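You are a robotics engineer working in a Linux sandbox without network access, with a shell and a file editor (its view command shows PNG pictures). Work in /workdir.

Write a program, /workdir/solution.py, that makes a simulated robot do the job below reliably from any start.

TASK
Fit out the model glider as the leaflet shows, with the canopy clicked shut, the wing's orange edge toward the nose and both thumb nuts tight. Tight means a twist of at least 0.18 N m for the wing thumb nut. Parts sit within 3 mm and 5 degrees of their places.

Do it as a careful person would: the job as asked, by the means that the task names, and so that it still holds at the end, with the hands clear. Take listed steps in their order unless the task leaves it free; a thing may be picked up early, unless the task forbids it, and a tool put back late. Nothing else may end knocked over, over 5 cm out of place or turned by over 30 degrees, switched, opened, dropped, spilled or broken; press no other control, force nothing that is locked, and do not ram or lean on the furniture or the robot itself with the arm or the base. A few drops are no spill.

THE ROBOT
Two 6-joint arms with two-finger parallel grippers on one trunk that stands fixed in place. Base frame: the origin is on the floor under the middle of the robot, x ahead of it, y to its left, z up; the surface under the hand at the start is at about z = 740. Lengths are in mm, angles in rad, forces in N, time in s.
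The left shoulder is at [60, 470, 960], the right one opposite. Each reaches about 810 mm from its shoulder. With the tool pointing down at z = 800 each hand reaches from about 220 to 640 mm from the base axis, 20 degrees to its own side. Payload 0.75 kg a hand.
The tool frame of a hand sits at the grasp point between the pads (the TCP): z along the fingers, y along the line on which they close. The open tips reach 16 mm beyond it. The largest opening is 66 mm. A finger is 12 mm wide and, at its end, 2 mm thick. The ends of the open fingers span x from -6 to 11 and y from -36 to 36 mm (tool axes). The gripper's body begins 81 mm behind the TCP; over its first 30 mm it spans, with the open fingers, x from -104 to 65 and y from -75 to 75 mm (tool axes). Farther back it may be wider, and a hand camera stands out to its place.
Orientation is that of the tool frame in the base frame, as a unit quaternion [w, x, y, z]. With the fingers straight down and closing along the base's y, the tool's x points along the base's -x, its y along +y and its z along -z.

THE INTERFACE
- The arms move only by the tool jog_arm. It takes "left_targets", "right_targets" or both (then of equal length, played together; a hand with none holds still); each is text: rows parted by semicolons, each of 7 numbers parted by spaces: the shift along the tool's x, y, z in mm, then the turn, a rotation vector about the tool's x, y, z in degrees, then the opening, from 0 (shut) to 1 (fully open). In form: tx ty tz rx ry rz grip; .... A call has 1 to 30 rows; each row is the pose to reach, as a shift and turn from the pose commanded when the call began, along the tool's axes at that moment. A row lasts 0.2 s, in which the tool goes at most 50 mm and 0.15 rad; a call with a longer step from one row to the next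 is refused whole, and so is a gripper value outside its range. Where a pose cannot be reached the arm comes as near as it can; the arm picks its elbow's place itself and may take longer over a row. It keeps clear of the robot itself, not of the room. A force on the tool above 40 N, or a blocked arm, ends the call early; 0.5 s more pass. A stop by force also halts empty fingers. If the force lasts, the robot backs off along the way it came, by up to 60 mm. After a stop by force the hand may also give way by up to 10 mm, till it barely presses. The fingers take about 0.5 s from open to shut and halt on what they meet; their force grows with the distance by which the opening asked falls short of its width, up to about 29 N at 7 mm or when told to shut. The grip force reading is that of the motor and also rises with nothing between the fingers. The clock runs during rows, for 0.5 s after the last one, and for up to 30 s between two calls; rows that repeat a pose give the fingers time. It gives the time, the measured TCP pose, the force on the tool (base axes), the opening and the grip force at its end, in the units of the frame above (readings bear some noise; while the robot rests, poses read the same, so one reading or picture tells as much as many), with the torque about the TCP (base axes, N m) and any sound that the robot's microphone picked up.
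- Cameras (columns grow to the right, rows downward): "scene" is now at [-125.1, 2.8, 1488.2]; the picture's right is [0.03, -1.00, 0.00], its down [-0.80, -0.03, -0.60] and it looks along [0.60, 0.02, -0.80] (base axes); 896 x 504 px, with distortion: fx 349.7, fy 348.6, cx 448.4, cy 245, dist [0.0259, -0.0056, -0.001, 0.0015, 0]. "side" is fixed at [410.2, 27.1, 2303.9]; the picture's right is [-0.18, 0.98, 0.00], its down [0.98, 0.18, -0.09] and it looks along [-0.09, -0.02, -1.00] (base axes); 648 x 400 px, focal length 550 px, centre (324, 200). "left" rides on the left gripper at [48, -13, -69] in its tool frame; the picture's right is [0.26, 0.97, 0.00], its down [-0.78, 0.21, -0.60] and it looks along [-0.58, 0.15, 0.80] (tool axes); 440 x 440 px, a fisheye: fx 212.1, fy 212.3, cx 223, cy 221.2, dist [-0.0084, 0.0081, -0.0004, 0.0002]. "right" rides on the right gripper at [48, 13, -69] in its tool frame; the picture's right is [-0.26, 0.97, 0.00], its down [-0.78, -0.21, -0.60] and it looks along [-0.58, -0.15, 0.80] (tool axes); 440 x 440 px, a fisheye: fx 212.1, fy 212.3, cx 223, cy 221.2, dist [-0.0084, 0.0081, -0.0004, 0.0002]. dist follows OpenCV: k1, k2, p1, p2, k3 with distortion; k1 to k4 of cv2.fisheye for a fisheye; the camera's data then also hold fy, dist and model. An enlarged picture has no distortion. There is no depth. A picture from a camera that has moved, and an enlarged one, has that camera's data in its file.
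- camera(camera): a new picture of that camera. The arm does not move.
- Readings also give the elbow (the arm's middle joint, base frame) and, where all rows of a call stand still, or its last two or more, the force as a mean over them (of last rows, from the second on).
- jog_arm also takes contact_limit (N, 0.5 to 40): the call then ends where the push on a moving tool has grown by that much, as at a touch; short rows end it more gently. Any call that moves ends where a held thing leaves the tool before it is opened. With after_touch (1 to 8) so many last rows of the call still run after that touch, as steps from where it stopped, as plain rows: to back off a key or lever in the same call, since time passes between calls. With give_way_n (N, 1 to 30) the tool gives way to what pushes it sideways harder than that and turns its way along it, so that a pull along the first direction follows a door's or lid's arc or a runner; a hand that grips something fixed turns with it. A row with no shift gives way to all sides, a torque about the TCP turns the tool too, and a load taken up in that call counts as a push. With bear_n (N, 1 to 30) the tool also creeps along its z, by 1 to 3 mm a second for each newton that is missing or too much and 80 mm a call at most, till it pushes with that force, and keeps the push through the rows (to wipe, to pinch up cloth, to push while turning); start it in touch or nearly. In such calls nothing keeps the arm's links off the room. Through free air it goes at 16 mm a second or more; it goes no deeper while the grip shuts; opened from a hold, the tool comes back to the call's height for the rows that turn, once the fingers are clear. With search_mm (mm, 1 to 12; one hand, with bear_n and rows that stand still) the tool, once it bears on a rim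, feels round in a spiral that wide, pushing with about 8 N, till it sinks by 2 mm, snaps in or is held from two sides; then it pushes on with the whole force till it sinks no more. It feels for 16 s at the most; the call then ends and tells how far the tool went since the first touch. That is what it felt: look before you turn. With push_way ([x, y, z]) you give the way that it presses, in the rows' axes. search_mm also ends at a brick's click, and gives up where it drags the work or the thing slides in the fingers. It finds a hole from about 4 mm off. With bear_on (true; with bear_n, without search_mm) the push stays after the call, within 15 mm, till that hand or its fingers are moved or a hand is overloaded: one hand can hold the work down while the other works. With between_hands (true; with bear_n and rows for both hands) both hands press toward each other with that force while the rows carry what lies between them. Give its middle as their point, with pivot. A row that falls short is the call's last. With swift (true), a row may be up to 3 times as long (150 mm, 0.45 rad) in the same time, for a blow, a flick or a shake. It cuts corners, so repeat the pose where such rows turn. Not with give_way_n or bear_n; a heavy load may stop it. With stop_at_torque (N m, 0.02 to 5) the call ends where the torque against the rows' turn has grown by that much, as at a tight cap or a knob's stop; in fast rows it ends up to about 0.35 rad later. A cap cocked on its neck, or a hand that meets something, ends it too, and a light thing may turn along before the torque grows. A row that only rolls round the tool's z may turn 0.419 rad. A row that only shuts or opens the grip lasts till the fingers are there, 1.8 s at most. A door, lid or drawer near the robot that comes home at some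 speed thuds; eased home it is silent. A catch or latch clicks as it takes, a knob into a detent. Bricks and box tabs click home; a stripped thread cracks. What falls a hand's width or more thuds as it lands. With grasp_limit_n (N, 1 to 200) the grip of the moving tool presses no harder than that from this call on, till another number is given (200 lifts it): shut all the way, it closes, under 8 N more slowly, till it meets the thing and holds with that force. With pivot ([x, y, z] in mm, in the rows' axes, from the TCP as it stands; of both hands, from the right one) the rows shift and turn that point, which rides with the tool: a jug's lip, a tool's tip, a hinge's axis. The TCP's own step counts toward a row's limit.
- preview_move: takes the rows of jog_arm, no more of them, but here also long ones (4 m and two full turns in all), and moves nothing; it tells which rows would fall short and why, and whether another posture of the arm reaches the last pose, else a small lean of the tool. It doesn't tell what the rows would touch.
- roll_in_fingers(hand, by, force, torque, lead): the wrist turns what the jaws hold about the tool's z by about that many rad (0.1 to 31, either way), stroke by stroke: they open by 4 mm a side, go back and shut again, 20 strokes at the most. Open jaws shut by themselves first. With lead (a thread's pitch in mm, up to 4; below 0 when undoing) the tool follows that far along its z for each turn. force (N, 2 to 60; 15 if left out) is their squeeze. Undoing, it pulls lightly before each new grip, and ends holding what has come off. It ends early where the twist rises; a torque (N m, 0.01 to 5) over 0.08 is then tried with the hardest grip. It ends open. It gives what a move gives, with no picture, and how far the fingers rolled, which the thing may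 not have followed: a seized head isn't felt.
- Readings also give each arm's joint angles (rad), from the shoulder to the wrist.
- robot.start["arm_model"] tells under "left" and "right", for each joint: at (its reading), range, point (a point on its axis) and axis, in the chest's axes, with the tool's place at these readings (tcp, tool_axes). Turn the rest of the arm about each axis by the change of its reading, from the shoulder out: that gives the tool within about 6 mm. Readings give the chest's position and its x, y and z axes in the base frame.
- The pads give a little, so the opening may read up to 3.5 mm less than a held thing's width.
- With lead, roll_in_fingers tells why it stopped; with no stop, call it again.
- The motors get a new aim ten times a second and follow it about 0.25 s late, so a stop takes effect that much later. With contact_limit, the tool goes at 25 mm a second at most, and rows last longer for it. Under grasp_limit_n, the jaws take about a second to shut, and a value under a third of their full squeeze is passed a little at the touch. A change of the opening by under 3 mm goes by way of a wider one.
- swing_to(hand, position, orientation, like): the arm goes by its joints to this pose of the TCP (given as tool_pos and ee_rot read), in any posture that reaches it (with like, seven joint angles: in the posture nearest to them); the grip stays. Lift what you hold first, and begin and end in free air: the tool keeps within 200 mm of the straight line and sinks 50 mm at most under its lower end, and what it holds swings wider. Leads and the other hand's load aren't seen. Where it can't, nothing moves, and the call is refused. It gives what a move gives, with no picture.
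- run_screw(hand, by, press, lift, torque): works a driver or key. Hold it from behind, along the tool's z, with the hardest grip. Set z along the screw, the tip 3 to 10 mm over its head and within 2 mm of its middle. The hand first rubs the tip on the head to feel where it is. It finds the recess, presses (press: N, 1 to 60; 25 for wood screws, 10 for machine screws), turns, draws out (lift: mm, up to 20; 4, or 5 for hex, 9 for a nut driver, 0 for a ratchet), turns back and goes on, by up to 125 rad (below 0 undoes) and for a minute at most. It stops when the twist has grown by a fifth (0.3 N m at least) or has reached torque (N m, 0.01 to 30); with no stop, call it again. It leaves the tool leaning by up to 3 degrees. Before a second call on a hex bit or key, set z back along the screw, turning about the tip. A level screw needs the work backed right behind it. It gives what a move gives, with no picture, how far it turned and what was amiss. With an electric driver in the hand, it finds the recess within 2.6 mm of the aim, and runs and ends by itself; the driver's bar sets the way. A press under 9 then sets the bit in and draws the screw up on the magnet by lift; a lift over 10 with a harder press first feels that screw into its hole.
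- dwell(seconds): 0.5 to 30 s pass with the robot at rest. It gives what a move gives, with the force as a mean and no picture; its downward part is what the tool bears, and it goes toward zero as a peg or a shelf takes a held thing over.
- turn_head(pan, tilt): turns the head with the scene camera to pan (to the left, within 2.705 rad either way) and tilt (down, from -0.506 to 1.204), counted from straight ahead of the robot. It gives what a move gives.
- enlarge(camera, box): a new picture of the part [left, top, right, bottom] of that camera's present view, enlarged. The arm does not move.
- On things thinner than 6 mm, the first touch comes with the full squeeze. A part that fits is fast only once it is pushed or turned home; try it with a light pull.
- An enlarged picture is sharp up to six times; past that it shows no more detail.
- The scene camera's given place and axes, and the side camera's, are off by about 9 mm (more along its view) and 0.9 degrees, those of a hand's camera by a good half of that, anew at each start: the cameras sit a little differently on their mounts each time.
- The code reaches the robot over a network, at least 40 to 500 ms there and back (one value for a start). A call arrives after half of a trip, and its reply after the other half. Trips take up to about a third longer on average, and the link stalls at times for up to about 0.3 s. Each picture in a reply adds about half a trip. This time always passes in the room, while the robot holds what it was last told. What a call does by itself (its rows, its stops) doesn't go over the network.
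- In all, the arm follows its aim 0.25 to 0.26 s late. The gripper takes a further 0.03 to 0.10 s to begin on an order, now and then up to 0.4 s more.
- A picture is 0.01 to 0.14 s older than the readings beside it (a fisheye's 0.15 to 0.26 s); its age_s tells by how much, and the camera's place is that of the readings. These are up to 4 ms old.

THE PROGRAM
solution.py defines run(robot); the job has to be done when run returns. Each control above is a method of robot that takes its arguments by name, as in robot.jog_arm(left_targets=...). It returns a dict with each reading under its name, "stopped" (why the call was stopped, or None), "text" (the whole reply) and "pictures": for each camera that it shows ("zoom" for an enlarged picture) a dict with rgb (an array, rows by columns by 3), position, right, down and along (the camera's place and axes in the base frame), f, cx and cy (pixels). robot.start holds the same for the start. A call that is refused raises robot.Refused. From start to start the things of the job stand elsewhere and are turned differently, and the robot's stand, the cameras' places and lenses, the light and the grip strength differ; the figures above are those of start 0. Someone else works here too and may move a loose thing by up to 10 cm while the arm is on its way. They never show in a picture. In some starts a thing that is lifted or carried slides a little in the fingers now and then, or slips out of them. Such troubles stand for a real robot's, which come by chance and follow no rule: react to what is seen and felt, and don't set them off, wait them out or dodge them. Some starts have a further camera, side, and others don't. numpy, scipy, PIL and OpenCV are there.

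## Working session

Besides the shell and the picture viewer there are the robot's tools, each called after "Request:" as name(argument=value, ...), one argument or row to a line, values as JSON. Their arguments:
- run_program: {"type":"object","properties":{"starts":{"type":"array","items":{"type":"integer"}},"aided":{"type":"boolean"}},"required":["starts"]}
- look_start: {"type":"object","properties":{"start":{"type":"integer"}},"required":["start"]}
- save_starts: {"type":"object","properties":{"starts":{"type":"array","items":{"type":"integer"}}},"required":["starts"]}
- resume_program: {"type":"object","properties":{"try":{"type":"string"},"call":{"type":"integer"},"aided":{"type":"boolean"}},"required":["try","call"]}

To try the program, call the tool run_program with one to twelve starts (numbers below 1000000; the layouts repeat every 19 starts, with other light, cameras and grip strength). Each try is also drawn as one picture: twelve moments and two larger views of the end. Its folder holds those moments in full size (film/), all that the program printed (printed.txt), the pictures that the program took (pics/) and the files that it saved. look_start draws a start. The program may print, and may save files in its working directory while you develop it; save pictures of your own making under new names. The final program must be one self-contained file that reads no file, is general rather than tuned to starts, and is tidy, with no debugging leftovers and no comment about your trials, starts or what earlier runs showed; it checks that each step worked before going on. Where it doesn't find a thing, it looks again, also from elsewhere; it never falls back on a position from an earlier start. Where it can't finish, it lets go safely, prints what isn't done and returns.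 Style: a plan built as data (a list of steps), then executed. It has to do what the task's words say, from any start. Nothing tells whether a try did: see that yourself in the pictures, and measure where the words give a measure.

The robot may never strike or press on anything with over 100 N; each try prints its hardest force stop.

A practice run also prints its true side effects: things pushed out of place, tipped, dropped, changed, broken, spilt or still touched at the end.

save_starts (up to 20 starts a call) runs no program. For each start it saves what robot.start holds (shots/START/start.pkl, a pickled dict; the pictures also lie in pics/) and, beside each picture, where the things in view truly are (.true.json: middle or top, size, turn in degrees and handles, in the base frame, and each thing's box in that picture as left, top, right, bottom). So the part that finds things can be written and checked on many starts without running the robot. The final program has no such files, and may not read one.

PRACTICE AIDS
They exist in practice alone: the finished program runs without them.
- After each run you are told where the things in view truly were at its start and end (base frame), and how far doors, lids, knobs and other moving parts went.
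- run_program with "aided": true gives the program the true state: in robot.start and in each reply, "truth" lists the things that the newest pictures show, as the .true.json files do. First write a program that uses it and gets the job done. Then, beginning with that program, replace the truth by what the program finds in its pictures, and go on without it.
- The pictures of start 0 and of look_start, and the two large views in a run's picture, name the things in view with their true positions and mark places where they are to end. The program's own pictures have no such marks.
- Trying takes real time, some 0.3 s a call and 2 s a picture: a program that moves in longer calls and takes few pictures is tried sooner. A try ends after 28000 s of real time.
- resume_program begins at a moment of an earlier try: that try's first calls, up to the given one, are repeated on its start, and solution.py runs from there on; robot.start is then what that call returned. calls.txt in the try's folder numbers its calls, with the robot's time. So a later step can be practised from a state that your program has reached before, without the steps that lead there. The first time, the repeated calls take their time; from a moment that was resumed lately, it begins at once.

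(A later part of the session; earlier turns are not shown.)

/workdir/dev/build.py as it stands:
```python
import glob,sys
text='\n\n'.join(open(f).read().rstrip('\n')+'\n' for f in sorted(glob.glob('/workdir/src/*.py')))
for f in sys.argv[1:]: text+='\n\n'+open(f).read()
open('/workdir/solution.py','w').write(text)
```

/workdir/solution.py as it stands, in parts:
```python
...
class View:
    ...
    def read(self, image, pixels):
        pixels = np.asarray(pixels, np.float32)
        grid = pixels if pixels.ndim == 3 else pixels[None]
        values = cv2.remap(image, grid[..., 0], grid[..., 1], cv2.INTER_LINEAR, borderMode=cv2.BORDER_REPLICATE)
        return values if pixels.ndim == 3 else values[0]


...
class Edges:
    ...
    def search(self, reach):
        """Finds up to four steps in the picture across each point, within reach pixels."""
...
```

```bash
cd /workdir && cat src/a_geometry.py src/c_vision.py
```

```text
"""Fits out the model glider as the leaflet shows.

The kit, its parts and the grippers are described as convex solids. Fitting their edges to the
pictures tells where the parts lie, how they sit in the fingers and where the hands truly are.
Lengths are in mm. The kit frame has its origin in the middle of the board's top, x away from the
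robot, y toward the glider's nose and z up.
"""
import itertools
import re
from collections import defaultdict, namedtuple

import cv2
import numpy as np
from scipy.linalg import block_diag
from scipy.spatial import ConvexHull, KDTree
from scipy.spatial.transform import Rotation

X, Y, Z = np.eye(3)
DEG = np.pi / 180


# ---------------------------------------------------------------- rigid motions

def skew(v):
    return np.array([[0, -v[2], v[1]], [v[2], 0, -v[0]], [-v[1], v[0], 0.0]])


def rotation(vector):
    return cv2.Rodrigues(np.asarray(vector, float))[0]


def rotvec(R):
    return Rotation.from_matrix(R[:3, :3]).as_rotvec()


def pose(R=None, p=(0, 0, 0)):
    T = np.eye(4)
    if R is not None:
        T[:3, :3] = R[:3, :3]
    T[:3, 3] = p
    return T


def shift(*p):
    return pose(None, np.ravel(p))


def turn(axis, angle):
    return pose(rotation(np.asarray(axis, float) * angle))


def inverse(T):
    return pose(T[:3, :3].T, -T[:3, :3].T @ T[:3, 3])


def apply(T, points):
    return np.asarray(points, float) @ T[:3, :3].T + T[:3, 3]


def nudge(T, twist):
    """T shifted by twist[:3] and turned about its own origin by twist[3:], in the outer axes."""
    return pose(rotation(twist[3:]) @ T[:3, :3], T[:3, 3] + twist[:3])


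def twist_between(A, B):
    """The twist that nudges A onto B."""
    return np.r_[B[:3, 3] - A[:3, 3], rotvec(B[:3, :3] @ A[:3, :3].T)]


def raised(T, by):
    return shift(0, 0, by) @ T


def levelled(T):
    """The pose on the board that has the place and the heading of another."""
    return shift(*T[:2, 3], 0) @ turn(Z, np.arctan2(T[1, 0], T[0, 0]))


def unit(v):
    return v / np.maximum(np.linalg.norm(v, axis=-1, keepdims=True), 1e-12)


def angle_between(a, b):
    return float(np.arccos(np.clip(unit(a) @ unit(b), -1, 1)))


def swing_onto(a, b):
    """The least rotation that takes direction a to direction b."""
    axis = np.cross(a, b)
    if np.linalg.norm(axis) < 1e-9:
        axis = np.cross(a, np.eye(3)[np.argmin(np.abs(a))])
    return rotation(unit(axis) * angle_between(a, b))


def wrap(angle, period=2 * np.pi):
    return (angle + period / 2) % period - period / 2


# ---------------------------------------------------------------- solids

def rounded(corners, radius, steps=3):
    """Outline of a convex polygon (anticlockwise) with its corners rounded."""
    corners = np.asarray(corners, float)
    radii = np.broadcast_to(radius, len(corners))
    outline = []
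    for before, here, after, r in zip(np.roll(corners, 1, 0), corners, np.roll(corners, -1, 0), radii):
        a, b = unit(here - before), unit(after - here)
        start = np.arctan2(-a[0], a[1])
        bend = wrap(np.arctan2(-b[0], b[1]) - start)
        centre = here + unit(b - a) * r / np.cos(bend / 2)
        angles = start + bend * np.linspace(0, 1, steps + 1 if r else 1)
        outline += list(centre + r * np.c_[np.cos(angles), np.sin(angles)])
    return np.array(outline)


def inset(outline, by):
    a = unit(outline - np.roll(outline, 1, 0))
    b = np.roll(a, -1, 0)
    inward = np.c_[-(a + b)[:, 1], (a + b)[:, 0]] / (1 + (a * b).sum(1, keepdims=True))
    return outline + by * inward


def slab(outline, z0, z1, below=0.0, above=0.0):
    """Corners of a prism whose lower and upper edges are rounded."""
    def levels(z, r, inward):
        angles = np.array([0, 0.5, 1] if r else [0]) * np.pi / 2
        return [(z + inward * r * (1 - np.sin(t)), r * (1 - np.cos(t))) for t in angles]
    outline = np.asarray(outline, float)
    return np.vstack([np.c_[inset(outline, by), np.full(len(outline), z)]
                      for z, by in levels(z0, below, 1) + levels(z1, above, -1)])


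def rectangle(x0, x1, y0, y1):
    return np.array([(x0, y0), (x1, y0), (x1, y1), (x0, y1)], float)


def box(x0, x1, y0, y1, z0, z1, radius=0.0):
    if not radius:
        return slab(rectangle(x0, x1, y0, y1), z0, z1)
    return slab(rounded(rectangle(x0, x1, y0, y1), radius * 1.01, 2), z0, z1, radius, radius)


def lathe(profile, at=(0, 0, 0), axis=Z, sides=20):
    """Corners of a convex body of revolution, from (height, radius) pairs."""
    angles = np.arange(sides) * 2 * np.pi / sides
    points = np.vstack([np.c_[r * np.cos(angles), r * np.sin(angles), np.full(sides, h)] for h, r in profile])
    return points @ swing_onto(Z, axis).T + at


def disc(at, radius):
    return lathe([(-0.3, radius), (0.05, radius)], at, sides=16)


class Solid:
    """A convex solid of one material."""

    def __init__(self, material, corners):
        self.material = material
        self.corners = np.asarray(corners, float)
        self.hull = ConvexHull(self.corners)
        self.planes = self.hull.equations[np.unique(self.hull.equations.round(4) + 0.0, axis=0, return_index=True)[1]]
        self.middle = (self.corners.min(0) + self.corners.max(0)) / 2
        self.radius = np.linalg.norm(self.corners - self.middle, axis=1).max()

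    def top(self, T, x, y):
        """The solid's height over points of the level plane when it is at a pose; very low beside it."""
        planes = self.planes @ inverse(T)
        rise = np.where(np.abs(planes[:, 2]) < 1e-4, 1e-4, planes[:, 2])
        level = -(x[..., None] * planes[:, 0] + y[..., None] * planes[:, 1] + planes[:, 3]) / rise
        top, bottom = level[..., rise > 0].min(-1), level[..., rise < 0].max(-1)
        return np.where(top >= bottom, top, -1e3)

    def edges(self):
        """Yields both ends of each edge and the normals of the faces beside it."""
        normals = self.hull.equations[:, :3]
        for face, (ends, others) in enumerate(zip(self.hull.simplices, self.hull.neighbors)):
            for k, other in enumerate(others):
                if face < other and normals[face] @ normals[other] < 0.99999:
                    yield ends[k - 1], ends[k - 2], normals[face], normals[other]


class Shape:
    """A rigid set of solids, with its edges cut into short pieces. In truth they are rounded by the fillet."""

    def __init__(self, *solids, fillet=0.0):
        self.fillet = fillet
        self.solids = [Solid(material, corners) for material, corners in solids]
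        self.corners = np.vstack([s.corners for s in self.solids])
        self.middles = np.array([s.middle for s in self.solids])
        self.radii = np.array([s.radius for s in self.solids])
        pieces, normals, first = [], [], 0
        for number, solid in enumerate(self.solids):
            for i, j, one, other in solid.edges():
                count = int(np.linalg.norm(solid.corners[i] - solid.corners[j]) / 15) + 1
                for k in range(count):
                    pieces.append((number, first + i, first + j, k / count, (k + 1) / count))
                    normals.append((one, other))
            first += len(solid.corners)
        pieces = np.array(pieces)
        self.edge_solid = pieces[:, 0].astype(int)
        self.edge_ends = pieces[:, 1:3].astype(int)
        self.edge_span = pieces[:, 3:]
        self.edge_normals = np.array(normals)
        self.edge_sharp = (self.edge_normals[:, 0] * self.edge_normals[:, 1]).sum(1) < np.cos(55 * DEG)

    def along_edges(self, pieces, fraction):
        a, b = self.corners[self.edge_ends[pieces].T]
        low, high = self.edge_span[pieces].T
        return a + (b - a) * (low + (high - low) * fraction)[:, None]

    def depth_inside(self, points, margin):
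        """How deep the deepest of the points lies in the shape grown by margin."""
        deepest = 0.0
        near = np.linalg.norm(points[:, None] - self.middles, axis=2) < self.radii + margin
        for k in np.flatnonzero(near.any(0)):
            planes = self.solids[k].planes
            deepest = max(deepest, margin - (points[near[:, k]] @ planes[:, :3].T + planes[:, 3]).max(1).min())
        return deepest


class Body:
    """A shape at a pose. Bodies that are only masks hide others and are not fitted themselves."""

    def __init__(self, shape, T, mask=False):
        self.shape, self.T, self.mask = shape, T, mask
# ---------------------------------------------------------------- pictures

CHANNELS = np.array([[0.33, 0.34, 0.33], [0.9, -0.9, 0.0], [0.0, 0.9, -0.9]], np.float32)


class View:
    """A picture with its lens and the camera's pose in the kit frame."""

    def __init__(self, picture, T=None):
        self.rgb = picture["rgb"]
        self.given = pose(Rotation.from_matrix(np.c_[picture["right"], picture["down"], picture["along"]]).as_matrix(),
                          picture["position"])
        self.T = self.given if T is None else T
        self.focal = np.array([picture["f"], picture.get("fy", picture["f"])], float)
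        self.centre = np.array([picture["cx"], picture["cy"]], float) - 0.5
        self.model = picture.get("model")
        self.dist = np.array(picture.get("dist", [0] * 5), float)
        self.size = np.array(self.rgb.shape[1::-1])
        self.signal = cv2.GaussianBlur(self.rgb.astype(np.float32) @ CHANNELS.T, (0, 0), 0.6)
        self.masks = []

    def pixels(self, points):
        """Pixels of points that are given in the camera's frame."""
        k = self.dist
        if self.model == "fisheye":
            r = np.maximum(np.hypot(points[:, 0], points[:, 1]), 1e-9)
            t = np.arctan2(r, points[:, 2])
            flat = points[:, :2] * (t * np.polyval([k[3], k[2], k[1], k[0], 1], np.minimum(t * t, 2)) / r)[:, None]
        else:
            x, y = np.clip(points[:, :2] / np.maximum(points[:, 2:], 1e-3), -2, 2).T
            r2 = x * x + y * y
            radial = 1 + r2 * (k[0] + r2 * (k[1] + r2 * k[4]))
            flat = np.c_[x * radial + 2 * k[2] * x * y + k[3] * (r2 + 2 * x * x),
                         y * radial + 2 * k[3] * x * y + k[2] * (r2 + 2 * y * y)]
        return flat * self.focal + self.centre

    def project(self, points):
        return self.pixels(apply(inverse(self.T), np.atleast_2d(points)))

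    def scale(self, points):
        """Pixels per mm at points of the kit frame."""
        points = apply(inverse(self.T), np.atleast_2d(points))
        distance = np.linalg.norm(points, axis=1)
        return self.focal[0] / distance * (1 if self.model == "fisheye" else (distance / np.maximum(points[:, 2], 1)) ** 1.5)

    def rays(self, pixels):
        """Unit directions through pixels, in the kit frame."""
        pixels = np.atleast_2d(pixels).astype(float)
        flat = (pixels - self.centre) / self.focal
        for _ in range(4):
            if self.model == "fisheye":
                t = np.maximum(np.linalg.norm(flat, axis=1, keepdims=True), 1e-9)
                ahead = np.c_[flat * np.sin(t) / t, np.cos(t)]
            else:
                ahead = unit(np.c_[flat, np.ones(len(flat))])
            flat = flat + (pixels - self.pixels(ahead)) / self.focal
        return ahead @ self.T[:3, :3].T

    def at_height(self, pixels, z):
        """Where the rays through pixels meet a level plane."""
        rays = self.rays(pixels)
        return self.T[:3, 3] + rays * ((z - self.T[2, 3]) / np.minimum(rays[:, 2], -1e-3))[:, None]

    def shows(self, pixels, margin=3):
        inside = ((pixels > margin) & (pixels < self.size - 1 - margin)).all(1)
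        if self.model == "fisheye":
            inside &= np.linalg.norm((pixels - self.centre) / self.focal, axis=1) < FISHEYE_FIELD
        return inside

    def faces(self, points, margin=3):
        """Which points of the kit frame lie within the picture."""
        return self.shows(self.project(points), margin) & ((np.atleast_2d(points) - self.T[:3, 3]) @ self.T[:3, 2] > 10)

    def read(self, image, pixels):
        pixels = np.asarray(pixels, np.float32)
        grid = pixels if pixels.ndim == 3 else pixels[None]
        values = cv2.remap(image, grid[..., 0], grid[..., 1], cv2.INTER_LINEAR, borderMode=cv2.BORDER_REPLICATE)
        return values if pixels.ndim == 3 else values[0]


Hits = namedtuple("Hits", "depth body solid colour normal")


def cast(eye, rays, bodies):
    """What each ray from the eye meets first. A body number of -1 stands for nothing."""
    count = len(rays)
    hits = Hits(np.full(count, 1e5), np.full(count, -1), np.full(count, -1), np.full((count, 3), np.nan), np.zeros((count, 3)))
    for number, body in enumerate(bodies):
        origin, ways = apply(inverse(body.T), eye), rays @ body.T[:3, :3]
        toward = body.shape.middles - origin
        ahead = ways @ toward.T
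        near = ((toward ** 2).sum(1) - ahead ** 2 < body.shape.radii ** 2) & (ahead > -body.shape.radii)
        for k in np.flatnonzero(near.any(0)):
            solid, which = body.shape.solids[k], np.flatnonzero(near[:, k])
            slope = ways[which] @ solid.planes[:, :3].T + 1e-12
            reach = -(solid.planes[:, :3] @ origin + solid.planes[:, 3]) / slope
            entries = np.where(slope < 0, reach, -np.inf)
            face = entries.argmax(1)
            enter = entries[np.arange(len(which)), face]
            met = (enter > 0) & (enter < np.where(slope > 0, reach, np.inf).min(1)) & (enter < hits.depth[which])
            which = which[met]
            hits.depth[which], hits.body[which], hits.solid[which] = enter[met], number, k
            hits.colour[which] = COLOURS.get(solid.material, np.nan)
            hits.normal[which] = solid.planes[face[met], :3] @ body.T[:3, :3].T
    return hits


def likeness(steps, contrasts):
    """How well steps in a picture agree with the contrast expected at their point. Shadows change brightness, not tint."""
    steps = unit(steps)
    agreement = np.einsum("nkc,nc->nk", steps, unit(contrasts))
    tint = np.einsum("nkc,nc->nk", steps[..., 1:], unit(contrasts[:, 1:]))
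    return np.select([np.linalg.norm(contrasts[:, 1:], axis=1)[:, None] > 38, np.linalg.norm(contrasts, axis=1)[:, None] > 45],
                     [np.clip(0.2 + 0.4 * np.maximum(agreement, 0) + 2.5 * tint, 0, 1), np.clip(0.5 + agreement, 0, 1)], 0.8)


class Edges:
    """Points on the edges of one body that a view should show, and the edges found near them."""

    def __init__(self, view, body, bodies, most=400, spacing=3.0):
        self.view, self.body = view, body
        shape = body.shape
        everything = np.arange(len(shape.edge_solid))
        to_camera = inverse(view.T) @ body.T
        eye = inverse(to_camera)[:3, 3]
        starts, ends = shape.along_edges(everything, 0.0), shape.along_edges(everything, 1.0)
        facing = np.einsum("nij,nj->ni", shape.edge_normals, eye - starts) > 0
        pieces = np.flatnonzero((facing[:, 0] != facing[:, 1]) | (facing.all(1) & shape.edge_sharp))
        a, b = (view.pixels(apply(to_camera, p[pieces])) for p in (starts, ends))
        lengths = np.linalg.norm(b - a, axis=1) * (view.shows(a) | view.shows(b) | view.shows((a + b) / 2))
        total = np.r_[0, np.cumsum(lengths)]
        marks = np.arange(spacing / 2, total[-1], max(spacing, total[-1] / (2 * most)))
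        k = np.searchsorted(total, marks) - 1
        self.pieces, self.fraction = pieces[k], (marks - total[k]) / lengths[k]
        self.points = shape.along_edges(self.pieces, self.fraction)
        tangent = unit(ends - starts)[self.pieces]
        self.uv = view.pixels(apply(to_camera, self.points))
        self.tangent = unit(view.pixels(apply(to_camera, self.points + 0.1 * tangent)) - self.uv)
        self.across = self.tangent[:, ::-1] * (1, -1)
        self.range = np.linalg.norm(self.points - eye, axis=1)
        self.contrast = np.zeros((len(marks), 3))
        self.keep(view.shows(self.uv))
        if len(self.uv):
            self.keep_visible(bodies)
        self.keep(np.linspace(0, len(self.uv) - 1, min(most, len(self.uv))).astype(int))
        # On a rounded edge the outline runs where the line of sight grazes it; a crease is blurred.
        normals, outline = shape.edge_normals[self.pieces], ~facing[self.pieces].all(1)
        middle = normals.sum(1) / (1 + (normals[:, 0] * normals[:, 1]).sum(1, keepdims=True) + 1e-6)
        grazing = np.cross(unit(ends - starts)[self.pieces], self.points - eye)
        outward = np.where(outline[:, None], grazing * (grazing * middle).sum(1, keepdims=True), middle)
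        self.points = self.points + shape.fillet * (unit(outward) - middle)
        self.uv = view.pixels(apply(to_camera, self.points))
        self.noise = np.hypot(0.8, np.where(outline, 0.35, 0.35 + 0.3 * shape.fillet) * view.scale(apply(body.T, self.points)))

    def keep(self, which):
        for name in ("pieces", "fraction", "points", "uv", "tangent", "across", "range", "contrast"):
            setattr(self, name, getattr(self, name)[which])

    def keep_visible(self, bodies):
        """Keeps the points that nothing hides and that have unlike surfaces on their two sides."""
        view, count = self.view, len(self.uv)
        sides = np.vstack([self.uv + 0.8 * self.across, self.uv - 0.8 * self.across, self.uv])
        hits = cast(view.T[:3, 3], view.rays(sides), bodies)
        depth, body, solid, colour, normal = (h.reshape(3, count, *h.shape[1:]) for h in hits)
        own = (body[:2] == bodies.index(self.body)) & (solid[:2] == self.body.shape.edge_solid[self.pieces])
        masked = np.array([b.mask for b in bodies] + [False])[body].any(0)
        lit = np.nan_to_num(colour[:2]) * (0.8 + 0.2 * normal[:2, :, 2:])
        self.contrast = np.where(np.isnan(colour[:2]).any(0), 0, lit[0] - lit[1]) @ CHANNELS.T
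        # Steel mirrors its surroundings, so there is no telling how bright it is.
        self.contrast[(colour[:2] == COLOURS["steel"]).all(2).any(0), 0] = 0
        unlike = (~(colour[0] == colour[1]).all(1) & ((solid[0] != solid[1]) | (body[0] != body[1]))
                  | ((normal[0] * normal[1]).sum(1) < 0.7) | (np.abs(depth[0] - depth[1]) > 4))
        dark = (colour[:2].max(2) < 60).all(0)
        self.keep(own.any(0) & ~masked & ~dark & unlike & (depth[2] > self.range - 0.7))

    def search(self, reach):
        """Finds up to four steps in the picture across each point, within reach pixels."""
        offsets = np.arange(-reach - 1.0, reach + 1.1, 0.5)
        line = self.uv[:, None] + self.across[:, None] * offsets[:, None]
        profile = sum(self.view.read(self.view.signal, line + s * self.tangent[:, None]) for s in (-1.3, 0, 1.3)) / 3
        slope = profile[:, 2:] - profile[:, :-2]
        size = np.linalg.norm(slope, axis=2)
        expected = np.linalg.norm(self.contrast, axis=1, keepdims=True)
        merit = likeness(slope, self.contrast)
        left, mid, right = size[:, :-2], size[:, 1:-1], size[:, 2:]
        peaks = np.where((mid >= left) & (mid > right) & (mid > 2.5), mid, 0)
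        place = offsets[2:-2] + 0.25 * np.clip((right - left) / np.maximum(2 * mid - left - right, 1e-6), -1, 1)
        strength = merit[:, 1:-1] * peaks ** 2 / (peaks ** 2 + np.maximum(6, 0.08 * expected) ** 2)
        peaks = peaks * merit[:, 1:-1]
        strength *= (peaks / (peaks.max(1, keepdims=True) + 1e-6)) ** 0.25
        best = np.argsort(-strength, axis=1)[:, :4]
        return np.take_along_axis(place, best, 1), np.take_along_axis(strength, best, 1)

    def slopes(self, unknowns):
        """How the points move across their edges, in pixels, with the twist of each unknown."""
        points = apply(self.body.T, self.points)
        moves = np.stack([((self.view.project(points + 0.05 * axis) - self.uv) * self.across).sum(1) for axis in (X, Y, Z)], 1) / 0.05
        return np.hstack([((self.body in u.things) - (self.view in u.things))
                          * np.c_[moves, np.cross(points - u.things[0].T[:3, 3], moves)] for u in unknowns])

    def matches(self):
        """For each point, how well it lies on an edge of the picture."""
        if not len(self.uv):
            return np.zeros(0)
        found, strength = self.search(3)
        return (strength / (1 + (found / (1.5 * self.noise[:, None])) ** 2) ** 2).max(1)

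    def support(self):
        """The share of the expected edges that the picture shows."""
        weights = np.where(np.linalg.norm(self.contrast, axis=1) > 45, 1, 0.5)
        return float(self.matches() @ weights / max(weights.sum(), 10))


class Gradients:
    """A blurred map of the edges in a view, over which the outline of a body can be slid."""

    def __init__(self, view, cell):
        self.view = view
        blurred = cv2.GaussianBlur(view.signal, (0, 0), 0.6 * cell)
        self.maps = [cv2.Sobel(blurred, cv2.CV_32F, *order) * (cell / 4) for order in ((1, 0), (0, 1))]
        self.offsets = cell * np.mgrid[-12:13, -12:13].reshape(2, -1).T

    def slide(self, edges):
        """How well the edges match at best, and the offset in pixels at which they do."""
        if len(edges.uv) < 10:
            return 0.0, np.zeros(2)
        slopes = np.stack([self.view.read(m, edges.uv[:, None] + self.offsets) for m in self.maps], 1)
        across, along = (np.einsum("na,nakc->nkc", np.float32(way), slopes) for way in (edges.across, edges.tangent))
        clear = np.linalg.norm(edges.contrast, axis=1) > 45
        agreement = np.einsum("nkc,nc->nk", unit(across), np.float32(unit(edges.contrast)))
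        strength, aside = (across ** 2).sum(2), (along ** 2).sum(2)
        merit = strength / (strength + 8 * aside + 12 ** 2) * np.where(clear[:, None], np.clip(0.4 + agreement, 0, 1), 1)
        scores = np.average(merit, 0, np.where(clear, 1, 0.5))
        return float(scores.max()), self.offsets[scores.argmax()]


Unknown = namedtuple("Unknown", "things prior information")


def spread(shift_mm, turn_deg, axes=np.eye(3)):
    """The information matrix of a pose that is known to about so many mm and degrees along given axes."""
    both = np.kron(np.eye(2), axes[:3, :3])
    return both @ np.diag(np.r_[np.broadcast_to(shift_mm, 3), np.broadcast_to(turn_deg, 3) * DEG] ** -2.0) @ both.T


def unknown(things, information):
    """Views or bodies that move as one, expected where the first of them is now."""
    return Unknown(things, things[0].T.copy(), information)


class Matching:
    """The task of laying edge points on the edges found near them, linear in the twists of the unknowns.

    Priors have long tails, so that a clear picture can overrule them.
    """
    OVERLAP = 4.0

    def __init__(self, edges, unknowns, reach):
        self.reach = reach
        self.found, self.strength = (np.vstack(a).astype(np.float32) for a in zip(*(e.search(reach) for e in edges)))
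        self.slopes = np.vstack([e.slopes(unknowns) for e in edges])
        self.noise = np.concatenate([e.noise for e in edges]).astype(np.float32)
        self.home = np.concatenate([twist_between(u.things[0].T, u.prior) for u in unknowns])
        self.information = block_diag(*[u.information for u in unknowns])

    def nearest(self, steps, tolerance, some=slice(None)):
        """For each step and point: the distance to the likeliest edge, its closeness, and its worth."""
        apart = self.found[some] - (steps @ self.slopes[some].T).astype(np.float32)[..., None]
        closeness = 1 / (1 + (apart / np.maximum(tolerance, self.noise[some])[:, None]) ** 2)
        worth = self.strength[some] * closeness
        best = worth.argmax(2)[..., None]
        return [np.take_along_axis(a, best, 2)[..., 0] for a in (apart, closeness, worth)]

    def surprise(self, steps):
        away = steps - self.home
        return (away @ self.information * away).reshape(len(steps), -1, 6).sum(2)

    def score(self, steps, tolerance, some=slice(None)):
        worth = self.nearest(steps, tolerance, some)[2].mean(1) * len(self.noise) / (2 * self.OVERLAP)
        return worth - 5 * np.log1p(self.surprise(steps) / 4).sum(1)

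    def starts(self, count):
        """The best of many random steps that keep the points within reach."""
        random = np.random.default_rng(0)
        within = self.slopes.T @ self.slopes / len(self.slopes) / (0.6 * self.reach) ** 2
        steps = np.vstack([random.standard_normal((400, len(within))) @ np.linalg.cholesky(np.linalg.inv(self.information / wide + within)).T
                           for wide in (1, 3, 9)])
        some = slice(None, None, len(self.noise) // 200 + 1)
        return steps[np.argsort(-self.score(steps, self.reach / 5, some))[:count]]

    def solve(self, tries):
        """The best twists of the unknowns, and the information that the edges give about them."""
        steps = np.zeros((1, len(self.home)))
        if tries:
            steps = np.vstack([steps, self.starts(tries)])
        for tolerance in np.geomspace(max(self.reach / 4, 1.5), self.reach / 12, 7).astype(np.float32):
            apart, closeness, worth = self.nearest(steps, tolerance)
            weighted = self.slopes.T * (worth * closeness / np.maximum(tolerance, self.noise) ** 2 / self.OVERLAP)[:, None]
            seen = weighted @ self.slopes
            prior = self.information * np.repeat(np.minimum(1, 10 / (4 + self.surprise(steps))), 6, 1)[..., None]
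            steps = steps + np.linalg.solve(seen + prior, weighted @ apart[..., None] + prior @ (self.home - steps)[..., None])[..., 0]
        best = self.score(steps, tolerance).argmax()
        return steps[best], seen[best]


def fit(sights, unknowns, reaches, tries=16):
    """Moves the unknowns till the bodies' edges lie on those in the pictures.

    A sight is a view, the bodies whose edges count in it, and all bodies that may hide them.
    Returns the information that the pictures gave about the unknowns.
    """
    seen = np.zeros((6 * len(unknowns),) * 2)
    for reach in reaches:
        edges = [Edges(view, body, bodies) for view, counted, bodies in sights for body in counted]
        edges = [e for e in edges if len(e.uv)]
        if not edges:
            break
        step, seen = Matching(edges, unknowns, reach).solve(tries if reach > 4 else 0)
        for u, twist in zip(unknowns, step.reshape(-1, 6)):
            pivot = shift(u.things[0].T[:3, 3])
            motion = nudge(pivot, twist) @ inverse(pivot)
            for thing in u.things:
                thing.T = motion @ thing.T
    return seen
```

```bash
cd /workdir && python3 dev/build.py && python3 - <<'E'
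import ast,re,collections
s=open('solution.py').read(); t=ast.parse(s)
names=collections.Counter()
for n in ast.walk(t):
    if isinstance(n,ast.Name) and isinstance(n.ctx,ast.Load): names[n.id]+=1
    if isinstance(n,ast.Attribute) and isinstance(n.ctx,ast.Load): names[n.attr]+=1
defs=[]
for n in ast.walk(t):
    if isinstance(n,(ast.FunctionDef,ast.ClassDef)): defs.append(n.name)
    if isinstance(n,ast.Name) and isinstance(n.ctx,ast.Store): defs.append(n.id)
    if isinstance(n,ast.Attribute) and isinstance(n.ctx,ast.Store): defs.append(n.attr)
    if isinstance(n,(ast.Import,ast.ImportFrom)): defs+= [a.asname or a.name for a in n.names]
print('unused',sorted({d for d in defs if not names[d]}))
for f in ast.walk(t):
    if isinstance(f,ast.FunctionDef):
        used={n.id for n in ast.walk(f) if isinstance(n,ast.Name) and isinstance(n.ctx,ast.Load)}
        st={n.id for n in ast.walk(f) if isinstance(n,ast.Name) and isinstance(n.ctx,ast.Store)}|{a.arg for a in f.args.args}
        u=st-used-{'_','self'}
        if u: print(f.name,u)
L=s.split('\n'); print(len(L),'lines; longest',max(map(len,L)), sum(len(l)>140 for l in L), sum(len(l)>150 for l in L))
print([l.strip() for l in L if re.search(r'print\(|open\(|pickle|start\b.*[0-9]{2}|trial|TODO',l)])
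E
```

```text
unused ['_', 'skew']
2721 lines; longest 157 11 1
['print(f"Couldn\'t {step.title}: {trouble}.")', 'print("Not done: " + "; ".join(left.title for left in PLAN[number:-1]) + ".")', 'print("The glider is fitted out.")']
```

```bash
cd /workdir && ls && wc -l src/*.py solution.py && awk 'length>140 {print FILENAME": "FNR": "length}' src/*.py && grep -n "skew" src/*.py && grep -n "View(" src/*.py dev/*.py | head -20
```

```text
bak
dev
pics
runs
shots
solution.py
src
start0
w
   225 src/a_geometry.py
   116 src/b_models.py
   324 src/c_vision.py
   323 src/d_arm.py
   199 src/e_parts.py
   204 src/f_world.py
   179 src/h_routes.py
   313 src/i_finding.py
   577 src/j_skills.py
   104 src/k_nuts.py
   136 src/l_plan.py
  2720 solution.py
  5420 total
src/c_vision.py: 286: 141
src/e_parts.py: 110: 150
src/e_parts.py: 190: 141
src/h_routes.py: 7: 141
src/i_finding.py: 17: 141
src/i_finding.py: 20: 145
src/j_skills.py: 152: 144
src/j_skills.py: 201: 149
src/j_skills.py: 349: 157
src/j_skills.py: 439: 143
src/j_skills.py: 561: 141
src/a_geometry.py:24:def skew(v):
src/d_arm.py:153:        self.given_mount = inverse(self.read_pose) @ View(robot.start["pictures"][side]).given
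src/f_world.py:75:        view, kit, results = View(picture), [self.board, self.fuselage], []
src/f_world.py:106:        return View(self.robot.camera(camera=hand.side)["pictures"][hand.side])
src/f_world.py:113:        close = View(self.robot.enlarge(camera=hand.side, box=box)["pictures"]["zoom"])
dev/e5.py:53:        v=View(robot.start['pictures'][h.side]); log('fingers',world.find_fingers(h,[v])); world.look(h,v)
dev/e5.py:60:                z=View(robot.enlarge(camera=h.side,box=[110,110,330,330])['pictures']['zoom']); log('fingers',world.find_fingers(h,[v,z]),tw(m0,h.calibration.mount))
dev/fing.py:7:    if n=='enlarge': S.append((k['camera'],View(r['pictures']['zoom']),last))
dev/geo.py:18:        if n=='camera': G.append(dict(cam=k['camera'],views=[View(r['pictures'][k['camera']])],r=last))
dev/geo.py:19:        if n=='enlarge': G[-1]['views'].append(View(r['pictures']['zoom']))
dev/ld.py:13:        c=View(pic(zs.pop(0) if len(zs)>1 else zs[0])); c.T,c.masks=v.T@inverse(v.given)@c.given,v.masks; World.lastzoom=c; return c
dev/mock.py:9:        s.aim={k:h.aim for k,h in s.h.items()}; s.gap=dict(left=66.,right=66.); s.mount={k:inverse(h.read_pose)@View(s.start['pictures'][k]).given for k,h in s.h.items()}
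dev/mock.py:48:        v=View(p); v.T=s.base@v.given; g=np.mgrid[0:440,0:440][::-1].reshape(2,-1).T
dev/mock.py:60:            v=View(p); v.T=np.eye(4); r=v.rays(np.array(box).reshape(2,2)); r=r[:,:2]/r[:,2:]; f=440/np.ptp(r,axis=0).max(); c=220-f*r.mean(0)
dev/t2.py:11:        vv=View(s['pictures'][h.side]); m0=h.calibration.mount; sp=w.find_fingers(h,[vv]); o+=['|',round(sp,2),tw(m0,h.calibration.mount)[:3].round()]
```

```bash
cd /workdir && cat src/l_plan.py
```

```text
# ---------------------------------------------------------------- the plan

SADDLE = (-5,)
CANOPY_TOP = (65, 95)

BLOCK_SEATS = [Seat(name, shift(0, y, DECK), 8, spot=(0, 0, 24)) for name, y in (("ballast", 132.5), ("battery", 96.5), ("logger", 58.5))]
CANOPY_SEAT = Seat("canopy", shift(0, 94.5, DECK), 8, overrun=9, spot=(0, 0, 32))
NOSE_SEAT = Seat("nose", shift(0, 172, AXIS) @ turn(X, -90 * DEG), 24, overrun=7, props=SADDLE)
TAILPLANE_SEAT = Seat("tailplane", shift(0, -153, DECK), 20, rest=3, overrun=0, spot=(0, 0, 8), props=CANOPY_TOP)
FIN_SEAT = Seat("fin", shift(0, -153, DECK + 8), 12, overrun=3, props=CANOPY_TOP)
WING_SEAT = Seat("wing", shift(0, -5, DECK), 24, rest=10, overrun=0, spot=(0, 0, 9))
NUT_SEATS = [Seat("nut", shift(x, -5, DECK + 9), 15, rest=5, overrun=1) for x in (30, -30)]
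SENSOR_SEATS = [Seat("sensor", shift(x, 3, DECK + 1), 8, props=CANOPY_TOP + SADDLE) for x in (152, -152)]


def recover(world):
    """Frees the hands after a step went wrong and makes sure of the glider's place."""
    for hand in world.hands.values():
        hand.relax()
        if hand.holding and hand.gap < max(2.0, 0.5 * hand.held_gap):
            hand.holding.lose(hand.pose()[:3, 3])
            hand.holding = None
        if not hand.holding:
            hand.grip(max(hand.opening, min(hand.gap + 12, FULL_GAP)))
        if hand.pose()[2, 3] < 130:
            hand.go(raised(hand.pose(), 35), step=10)
    for hand in world.hands.values():
        if hand.holding:
            make_way_for(world, hand)
            set_down(world, hand)
    world.disturb(5, 3)
    find_glider(world)


def make_room_for(world, *seats):
    clear_the_way(world, [Body(KINDS[seat.name].shape, world.seat_pose(seat)) for seat in seats])


def refit_blocks(world, canopy_seat):
    """Takes off a canopy that wouldn't shut and sees to the blocks under it."""
    canopy = next(part for part in world.parts if part.name == canopy_seat.name)
    if canopy.seat:
        return
    for _ in range(3):
        if canopy.T is not None and canopy.middle()[2] > AXIS:
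            put_aside(world, canopy, world.relief(canopy))
    for seat in BLOCK_SEATS:
        fit_to_seat(world, seat)


def check_canopy(world, seat):
    """Shuts the canopy again if it has been heard to spring open."""
    if not canopy_is_shut(world):
        fit_to_seat(world, seat)


def look_over(world, *seats):
    """Fits again what has been found out of place, then checks that every one of the seats is still filled."""
    for seat in [seat for seat in seats if not occupant(world, seat)] + list(seats):
        fit_to_seat(world, seat)


def withdraw(world):
    """Opens the hands, putting down what they hold, and takes them clear of the work."""
    for hand in world.hands.values():
        if hand.holding:
            set_down(world, hand)
        if hand.calibration:
            park(world, hand)


# The remedy is run, with the same arguments, before a step is tried again.
# The job goes on without a step that is only a help.
Step = namedtuple("Step", "title skill arguments remedy only_a_help", defaults=((), None, False))

PLAN = [
    Step("find the kit", find_kit),
    Step("see where the parts lie", survey),
    *[Step(f"put the {seat.name} in its pocket", fit_to_seat, (seat,)) for seat in BLOCK_SEATS],
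    Step("click the canopy shut", fit_to_seat, (CANOPY_SEAT,), refit_blocks),
    Step("push the nose onto its peg", fit_to_seat, (NOSE_SEAT,)),
    Step("see that the canopy is still shut", check_canopy, (CANOPY_SEAT,), refit_blocks),
    Step("make room for tail and wing", make_room_for, (TAILPLANE_SEAT, FIN_SEAT, WING_SEAT), only_a_help=True),
    Step("put the tailplane on its pins", fit_to_seat, (TAILPLANE_SEAT,)),
    Step("push the fin on", fit_to_seat, (FIN_SEAT,)),
    Step("put the wing on its studs", fit_to_seat, (WING_SEAT,)),
    Step("bring the far wing within reach", bring_within_reach, (NUT_SEATS[0], SENSOR_SEATS[0]), only_a_help=True),
    Step("put the far thumb nut on", fit_to_seat, (NUT_SEATS[0],), bring_within_reach),
    Step("tighten the far thumb nut", tighten, (NUT_SEATS[0],), bring_within_reach),
    Step("put the near thumb nut on", fit_to_seat, (NUT_SEATS[1],), bring_within_reach),
    Step("tighten the near thumb nut", tighten, (NUT_SEATS[1],), bring_within_reach),
    Step("bring the wingtips within reach", bring_within_reach, SENSOR_SEATS, only_a_help=True),
    Step("put the far wingtip sensor in", fit_to_seat, (SENSOR_SEATS[0],), bring_within_reach),
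    Step("put the near wingtip sensor in", fit_to_seat, (SENSOR_SEATS[1],), bring_within_reach),
    Step("see that the far sensor is still in", fit_to_seat, (SENSOR_SEATS[0],), bring_within_reach),
    Step("put the glider back where it stood", put_glider_back, only_a_help=True),
    Step("see that canopy, fin and nose are still home", look_over, (CANOPY_SEAT, FIN_SEAT, NOSE_SEAT)),
    Step("see that the canopy has stayed shut", check_canopy, (CANOPY_SEAT,)),
    Step("take the hands clear", withdraw),
]
ATTEMPTS = 4


def attempt(world, skill, *arguments):
    """Runs a skill. Returns what went wrong, if anything did."""
    try:
        skill(world, *arguments)
    except Exception as trouble:
        return str(trouble) or type(trouble).__name__
    return None


def carry_out(world, step):
    """Tries a step till it works, tidying up after each failure. Returns the last trouble if it never does."""
    for number in range(ATTEMPTS):
        if number and step.remedy and attempt(world, step.remedy, *step.arguments):
            attempt(world, recover)
        trouble = attempt(world, step.skill, *step.arguments)
        if not trouble:
            break
        print(f"Couldn't {step.title}: {trouble}.")
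        if world.base is not None:
            attempt(world, recover)
    return trouble


def run(robot):
    world = World(robot)
    for number, step in enumerate(PLAN):
        if carry_out(world, step) and not step.only_a_help:
            if world.glider_home is not None:
                attempt(world, put_glider_back)
            attempt(world, withdraw)
            print("Not done: " + "; ".join(left.title for left in PLAN[number:-1]) + ".")
            return
    print("The glider is fitted out.")
```

```bash
cd /workdir && cat src/k_nuts.py && cat dev/force.py
```

```text
# ---------------------------------------------------------------- tightening the nuts

STROKE_ANGLES = np.arange(0, 720, 7.5) * DEG
LONGEST_STROKE = 270 * DEG
NUT_WIDTH = 25.5
NUT_OPENING = 44.0
NUT_PITCH = 1.0
# The fingertips reach down to this height on the nut, which lies between their middle and the wrist's roll axis.
NUT_GRIP_HEIGHT = 7.0
NUT_GRIP_OFFSET = 2.0
NUT_TURNS = 8
# The twist that is asked for, in N m.
TIGHT = 0.18


def plan_strokes(world, nut):
    """The hand, and its poses in the seat's frame, for the longest stroke that turns a nut clockwise."""
    relief, axes, options = world.relief(nut), world.seat_pose(nut.seat), []
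    for hand, lean in itertools.product(world.hands.values(), np.arange(-42, 43, 6) * DEG):
        grips = np.array([shift(0, 0, NUT_GRIP_HEIGHT + 3) @ turn(Z, -a) @ turn(Y, np.pi + lean) @ shift(NUT_GRIP_OFFSET, 0, 3)
                          for a in STROKE_ANGLES])
        good = working_cost(hand, axes @ grips, (NUT_WIDTH, NUT_OPENING), relief) < MARGINAL
        good[1:] &= np.abs(np.diff(hand.calibration.joints(axes @ grips), axis=0)).max(1) < 0.5
        for run in np.split(np.arange(len(good)), np.flatnonzero(~good)):
            run = run[good[run]]
            spare = max(len(run) - 1 - round(LONGEST_STROKE / STROKE_ANGLES[1]), 0)
            run = run[spare // 2:len(run) - (spare + 1) // 2]
            if len(run) > 4:
                options.append((np.log(len(run)) - 2.5 * abs(lean) - 0.02 * strain(hand, axes @ grips[run]).mean(), hand, grips[run]))
    if not options:
        raise Trouble("no hand can turn the nut")
    return max(options, key=lambda o: o[0])[1:]


def pull_tight(hand, axes):
    """Turns a nut that resists on in small steps, till it is well past tight or the fingers slip. Returns the twist that it took."""
    friction, twists, most = np.mean(hand.idle_twists), [0.0, 0.0], 0.0
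    for _ in range(30):
        twists.append(hand.twist(axes[:3, 2]) - friction)
        twist = max(np.mean(twists[-3:]), twists[-1] - 0.07)
        most = max(most, twist)
        if twist > TIGHT + 0.08 or most > max(twist, TIGHT) + 0.04:
            break
        if hand.gap < hand.held_gap - 2 or hand.wring(axes[:3, 3], axes[:3, 2], 0.025):
            break
    return most


def turn_nut(world, hand, seat, grips, out, snug):
    """One stroke: grips the nut, turns it till it resists or the stroke ends, opens and turns back.

    A snug nut has resisted before. Returns the angle of the stroke and the twist that the nut took.
    """
    axes = world.seat_pose(seat, out)
    hand.settle(axes @ grips[0], unit((axes @ grips[0])[:3, 1]), 1.0, 4)
    hand.grip(0)
    if not NUT_WIDTH - 5 < hand.gap < NUT_WIDTH + 3:
        raise Trouble("the fingers missed the nut")
    hand.held_gap, gripped, path = hand.gap, hand.pose(), hand.calibration.joints(axes @ grips)
    path += hand.joints - path[0]
    if snug or hand.trace(path, 7 if out > 1.2 else 3, stop_at_torque=0.15) or hand.twist(Z) > 0.26:
        twist = pull_tight(hand, axes @ shift(0, 0, 10))
    else:
        twist = 0.0
        hand.idle_twists.append(abs(hand.twist(Z)))
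    if out > seat.rest - 1 and hand.pose()[2, 3] > gripped[2, 3] + 5:
        hand.holding, hand.hold = occupant(world, seat), inverse(gripped) @ axes
        hand.holding.seat = None
        raise Trouble("the nut has climbed off its stud")
    passed = np.abs(path - hand.joints).max(1).argmin()
    hand.grip(NUT_OPENING)
    hand.trace(path[max(passed, 1)::-1], 7, rest=1)
    world.disturb()
    return STROKE_ANGLES[passed], twist


def tighten(world, seat):
    """Screws a nut down stroke by stroke, watching it sink, and pulls it tight."""
    if not occupant(world, seat):
        fit_to_seat(world, seat)
    nut, out, twist, margin = occupant(world, seat), None, 0.0, 0.04
    hand, grips = plan_strokes(world, nut)
    make_way_for(world, hand)
    travel(world, hand, world.seat_pose(seat, 22) @ grips[0], opening=NUT_OPENING, rest=1)
    for _ in range(int(NUT_TURNS * 2 * np.pi / STROKE_ANGLES[len(grips) - 1]) + 4):
        seen = measure_seating(world, hand, nut)
        if seen.support < 0.3:
            nut.lose(nut.middle())
            raise Trouble("the nut isn't on its stud")
        if twist > TIGHT + margin:
            break
        # Fingers that slip on the nut time and again can't do much more than is asked for.
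        margin = max(margin - 0.015 * (twist > TIGHT), 0)
        out = np.clip(seen.out, 0, seat.rest + 1) if out is None else np.clip(seen.out, max(out - 1, 0), out + 0.5)
        if np.linalg.norm(hand.miss(world.seat_pose(seat, out) @ grips[0], Z)[0]) > 5:
            hand.go(world.seat_pose(seat, out + 1) @ grips[0], step=7, rest=1)
        angle, twist = turn_nut(world, hand, seat, grips, out, twist > 0.1)
        out = max(out - NUT_PITCH * angle / (2 * np.pi), 0)
    hand.go(raised(hand.pose(), 30), step=10)
    hand.grip(FULL_GAP)
    if twist <= TIGHT + margin:
        raise Trouble("the nut doesn't get tight")
    if min(out, seen.out) > 1.5:
        raise Trouble("the nut jams above the wing")
def choose(plan): return plan,3,3300
wrap_log(None,'push_again',lambda r,w,p,T:(p.name,r.side))
FAKE=dict(final=False,pushed=set(),short=True,climb=True)
_ph=Mating.push_home
def push_home(m):
    if m.part.name=='nose' and FAKE['short']:
        FAKE['short']=False; seat=m.seat; m.seat=seat._replace(rest=3.5,overrun=0); _ph(m); m.seat=seat
    else: _ph(m)
Mating.push_home=push_home
_msx=measure_seating
def measure_seating(w,h,p):
    r=_msx(w,h,p)
    if not FAKE['final'] and p.name=='nose' and r.out<6: return r._replace(out=0.0)
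    if FAKE['final'] and p.name in('fin','sensor') and id(p) not in FAKE['pushed']: return r._replace(out=2.5)
    return r
_pa=push_again
def push_again(w,p,T):
    FAKE['pushed'].add(id(p)); return _pa(w,p,T)
_lo=look_over
def look_over(w,*s):
    FAKE['final']=True; return _lo(w,*s)
_tr=Hand.trace
def trace(h,path,step,**k):
    r=_tr(h,path,step,**k)
    if 'stop_at_torque' in k and FAKE['climb'] and START%2==0 and not r:
        FAKE['climb']=False; h.go(raised(h.pose(),9),step=3,rest=2,free=False); log('FAKE CLIMB',r1(h.pose()[:3,3]))
    return r
Hand.trace=trace
PLAN=[s._replace(skill=globals()[s.skill.__name__]) for s in PLAN]
```

```bash
cd /workdir && sed -n 15,40p src/a_geometry.py; grep -n "class View" -A 16 src/*.py; for x in c_vision:286 e_parts:110 e_parts:190 h_routes:7 i_finding:17 i_finding:20 j_skills:152 j_skills:201 j_skills:349 j_skills:439 j_skills:561; do f=${x%%:*}; n=${x##*:}; echo "--- $x"; sed -n "$((n-1)),$((n+1))p" src/$f.py; done
```

```text
from scipy.spatial import ConvexHull, KDTree
from scipy.spatial.transform import Rotation

X, Y, Z = np.eye(3)
DEG = np.pi / 180


# ---------------------------------------------------------------- rigid motions

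def skew(v):
    return np.array([[0, -v[2], v[1]], [v[2], 0, -v[0]], [-v[1], v[0], 0.0]])


def rotation(vector):
    return cv2.Rodrigues(np.asarray(vector, float))[0]


def rotvec(R):
    return Rotation.from_matrix(R[:3, :3]).as_rotvec()


def pose(R=None, p=(0, 0, 0)):
    T = np.eye(4)
    if R is not None:
        T[:3, :3] = R[:3, :3]
    T[:3, 3] = p
src/c_vision.py:6:class View:
src/c_vision.py-7-    """A picture with its lens and the camera's pose in the kit frame."""
src/c_vision.py-8-
src/c_vision.py-9-    def __init__(self, picture, T=None):
src/c_vision.py-10-        self.rgb = picture["rgb"]
src/c_vision.py-11-        self.given = pose(Rotation.from_matrix(np.c_[picture["right"], picture["down"], picture["along"]]).as_matrix(),
src/c_vision.py-12-                          picture["position"])
src/c_vision.py-13-        self.T = self.given if T is None else T
src/c_vision.py-14-        self.focal = np.array([picture["f"], picture.get("fy", picture["f"])], float)
src/c_vision.py-15-        self.centre = np.array([picture["cx"], picture["cy"]], float) - 0.5
src/c_vision.py-16-        self.model = picture.get("model")
src/c_vision.py-17-        self.dist = np.array(picture.get("dist", [0] * 5), float)
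src/c_vision.py-18-        self.size = np.array(self.rgb.shape[1::-1])
src/c_vision.py-19-        self.signal = cv2.GaussianBlur(self.rgb.astype(np.float32) @ CHANNELS.T, (0, 0), 0.6)
src/c_vision.py-20-        self.masks = []
src/c_vision.py-21-
src/c_vision.py-22-    def pixels(self, points):
--- c_vision:286
        within = self.slopes.T @ self.slopes / len(self.slopes) / (0.6 * self.reach) ** 2
        steps = np.vstack([random.standard_normal((400, len(within))) @ np.linalg.cholesky(np.linalg.inv(self.information / wide + within)).T
                           for wide in (1, 3, 9)])
--- e_parts:110
                   fan((0, 0, 14), Y, 17, tips=(0, 0, 1)) + fan((0, 0, 15), X, 19.5, 2, tips=(0, 0, 2))
                   + fan((0, 0, 18), Z, 36, 2, tips=(0, 0, 3)) + [g for across in (X, Y) for g in fan((0, 0, 26), across, 16.3, 3, tips=(0, 0, 1.5))],
                   leans=[(0, 3, 1), (0, 3, -1), (3, 0, 1), (3, 0, -1)]),
--- e_parts:190
        """For each pose, how high the lowest of the points is over the relief."""
        moved = points.astype(np.float32) @ np.swapaxes(poses[:, :3, :3], 1, 2).astype(np.float32) + poses[:, None, :3, 3].astype(np.float32)
        return (moved[..., 2] - self.maps[growth][self.cells(moved)]).min(1)
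--- h_routes:7
LAST_RESORT = 40
ATTITUDES = np.array([turn(Z, yaw) @ turn(Y, np.pi + lean) for yaw in np.arange(0, 360, 15) * DEG for lean in np.arange(-45, 46, 7.5) * DEG])

--- i_finding:17
        eyes = (poses @ candidate.calibration.mount)[:, :3, 3]
        cost = working_cost(candidate, poses, FULL_GAP, relief) + 0.3 * np.abs(candidate.calibration.joints(poses) - candidate.joints).max(1)
        for place in unlike:
--- i_finding:20
            cost += 3 * np.clip(1 - np.linalg.norm(eyes - place, axis=1) / (0.7 * distance + 40), 0, None)
        options.append((cost.min() + np.linalg.norm(point - apply(world.base, SHOULDER[candidate.side])) / 150, candidate, poses[cost.argmin()]))
    cost, hand, target = min(options, key=lambda o: o[0])
--- j_skills:152
    poses, relief = raised(pressing_poses(prop_spots(world, seat)), 9), world.relief()
    return [working_cost(world.other(hand), poses, 0, relief).min() / 3 + MARGINAL * (hand.unaided_at is seat) for hand in world.hands.values()]

--- j_skills:201
        goal = world.seat_pose(seat, seat.rest)
        self.alike = inverse(goal) @ (self.part.kind.nearest(goal, hand.held_pose()) if entered else plan_place(hand, goal[None], 0, world.relief()))
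        self.allowance = np.zeros(2)
--- j_skills:349
    part.T = home
    return Seating(min(support, world.seen or 1), off[2], np.linalg.norm(off[:2]), np.linalg.norm(turned[:2] if part.kind.round else turned) / DEG, measured)

--- j_skills:439
    """The relief as it will be when some bodies have been added about where they are meant to be."""
    return Relief(world.standing(*but) + [Body(body.shape, shift(x, y, 0) @ body.T) for body in to_come for x in (-10, 10) for y in (-15, 15)],
                  world.base)
--- j_skills:561
    # Loose parts that the glider is in the way of must come free.
    covered = [part for part in world.parts if not part.seat and hard_to_get_at(world, part) and pick_cost(world, part, fixtures) < MARGINAL]
    return next((T for T in options if all(pick_cost(world, part, Relief([world.board] + glider_at(world, T), world.base))
```

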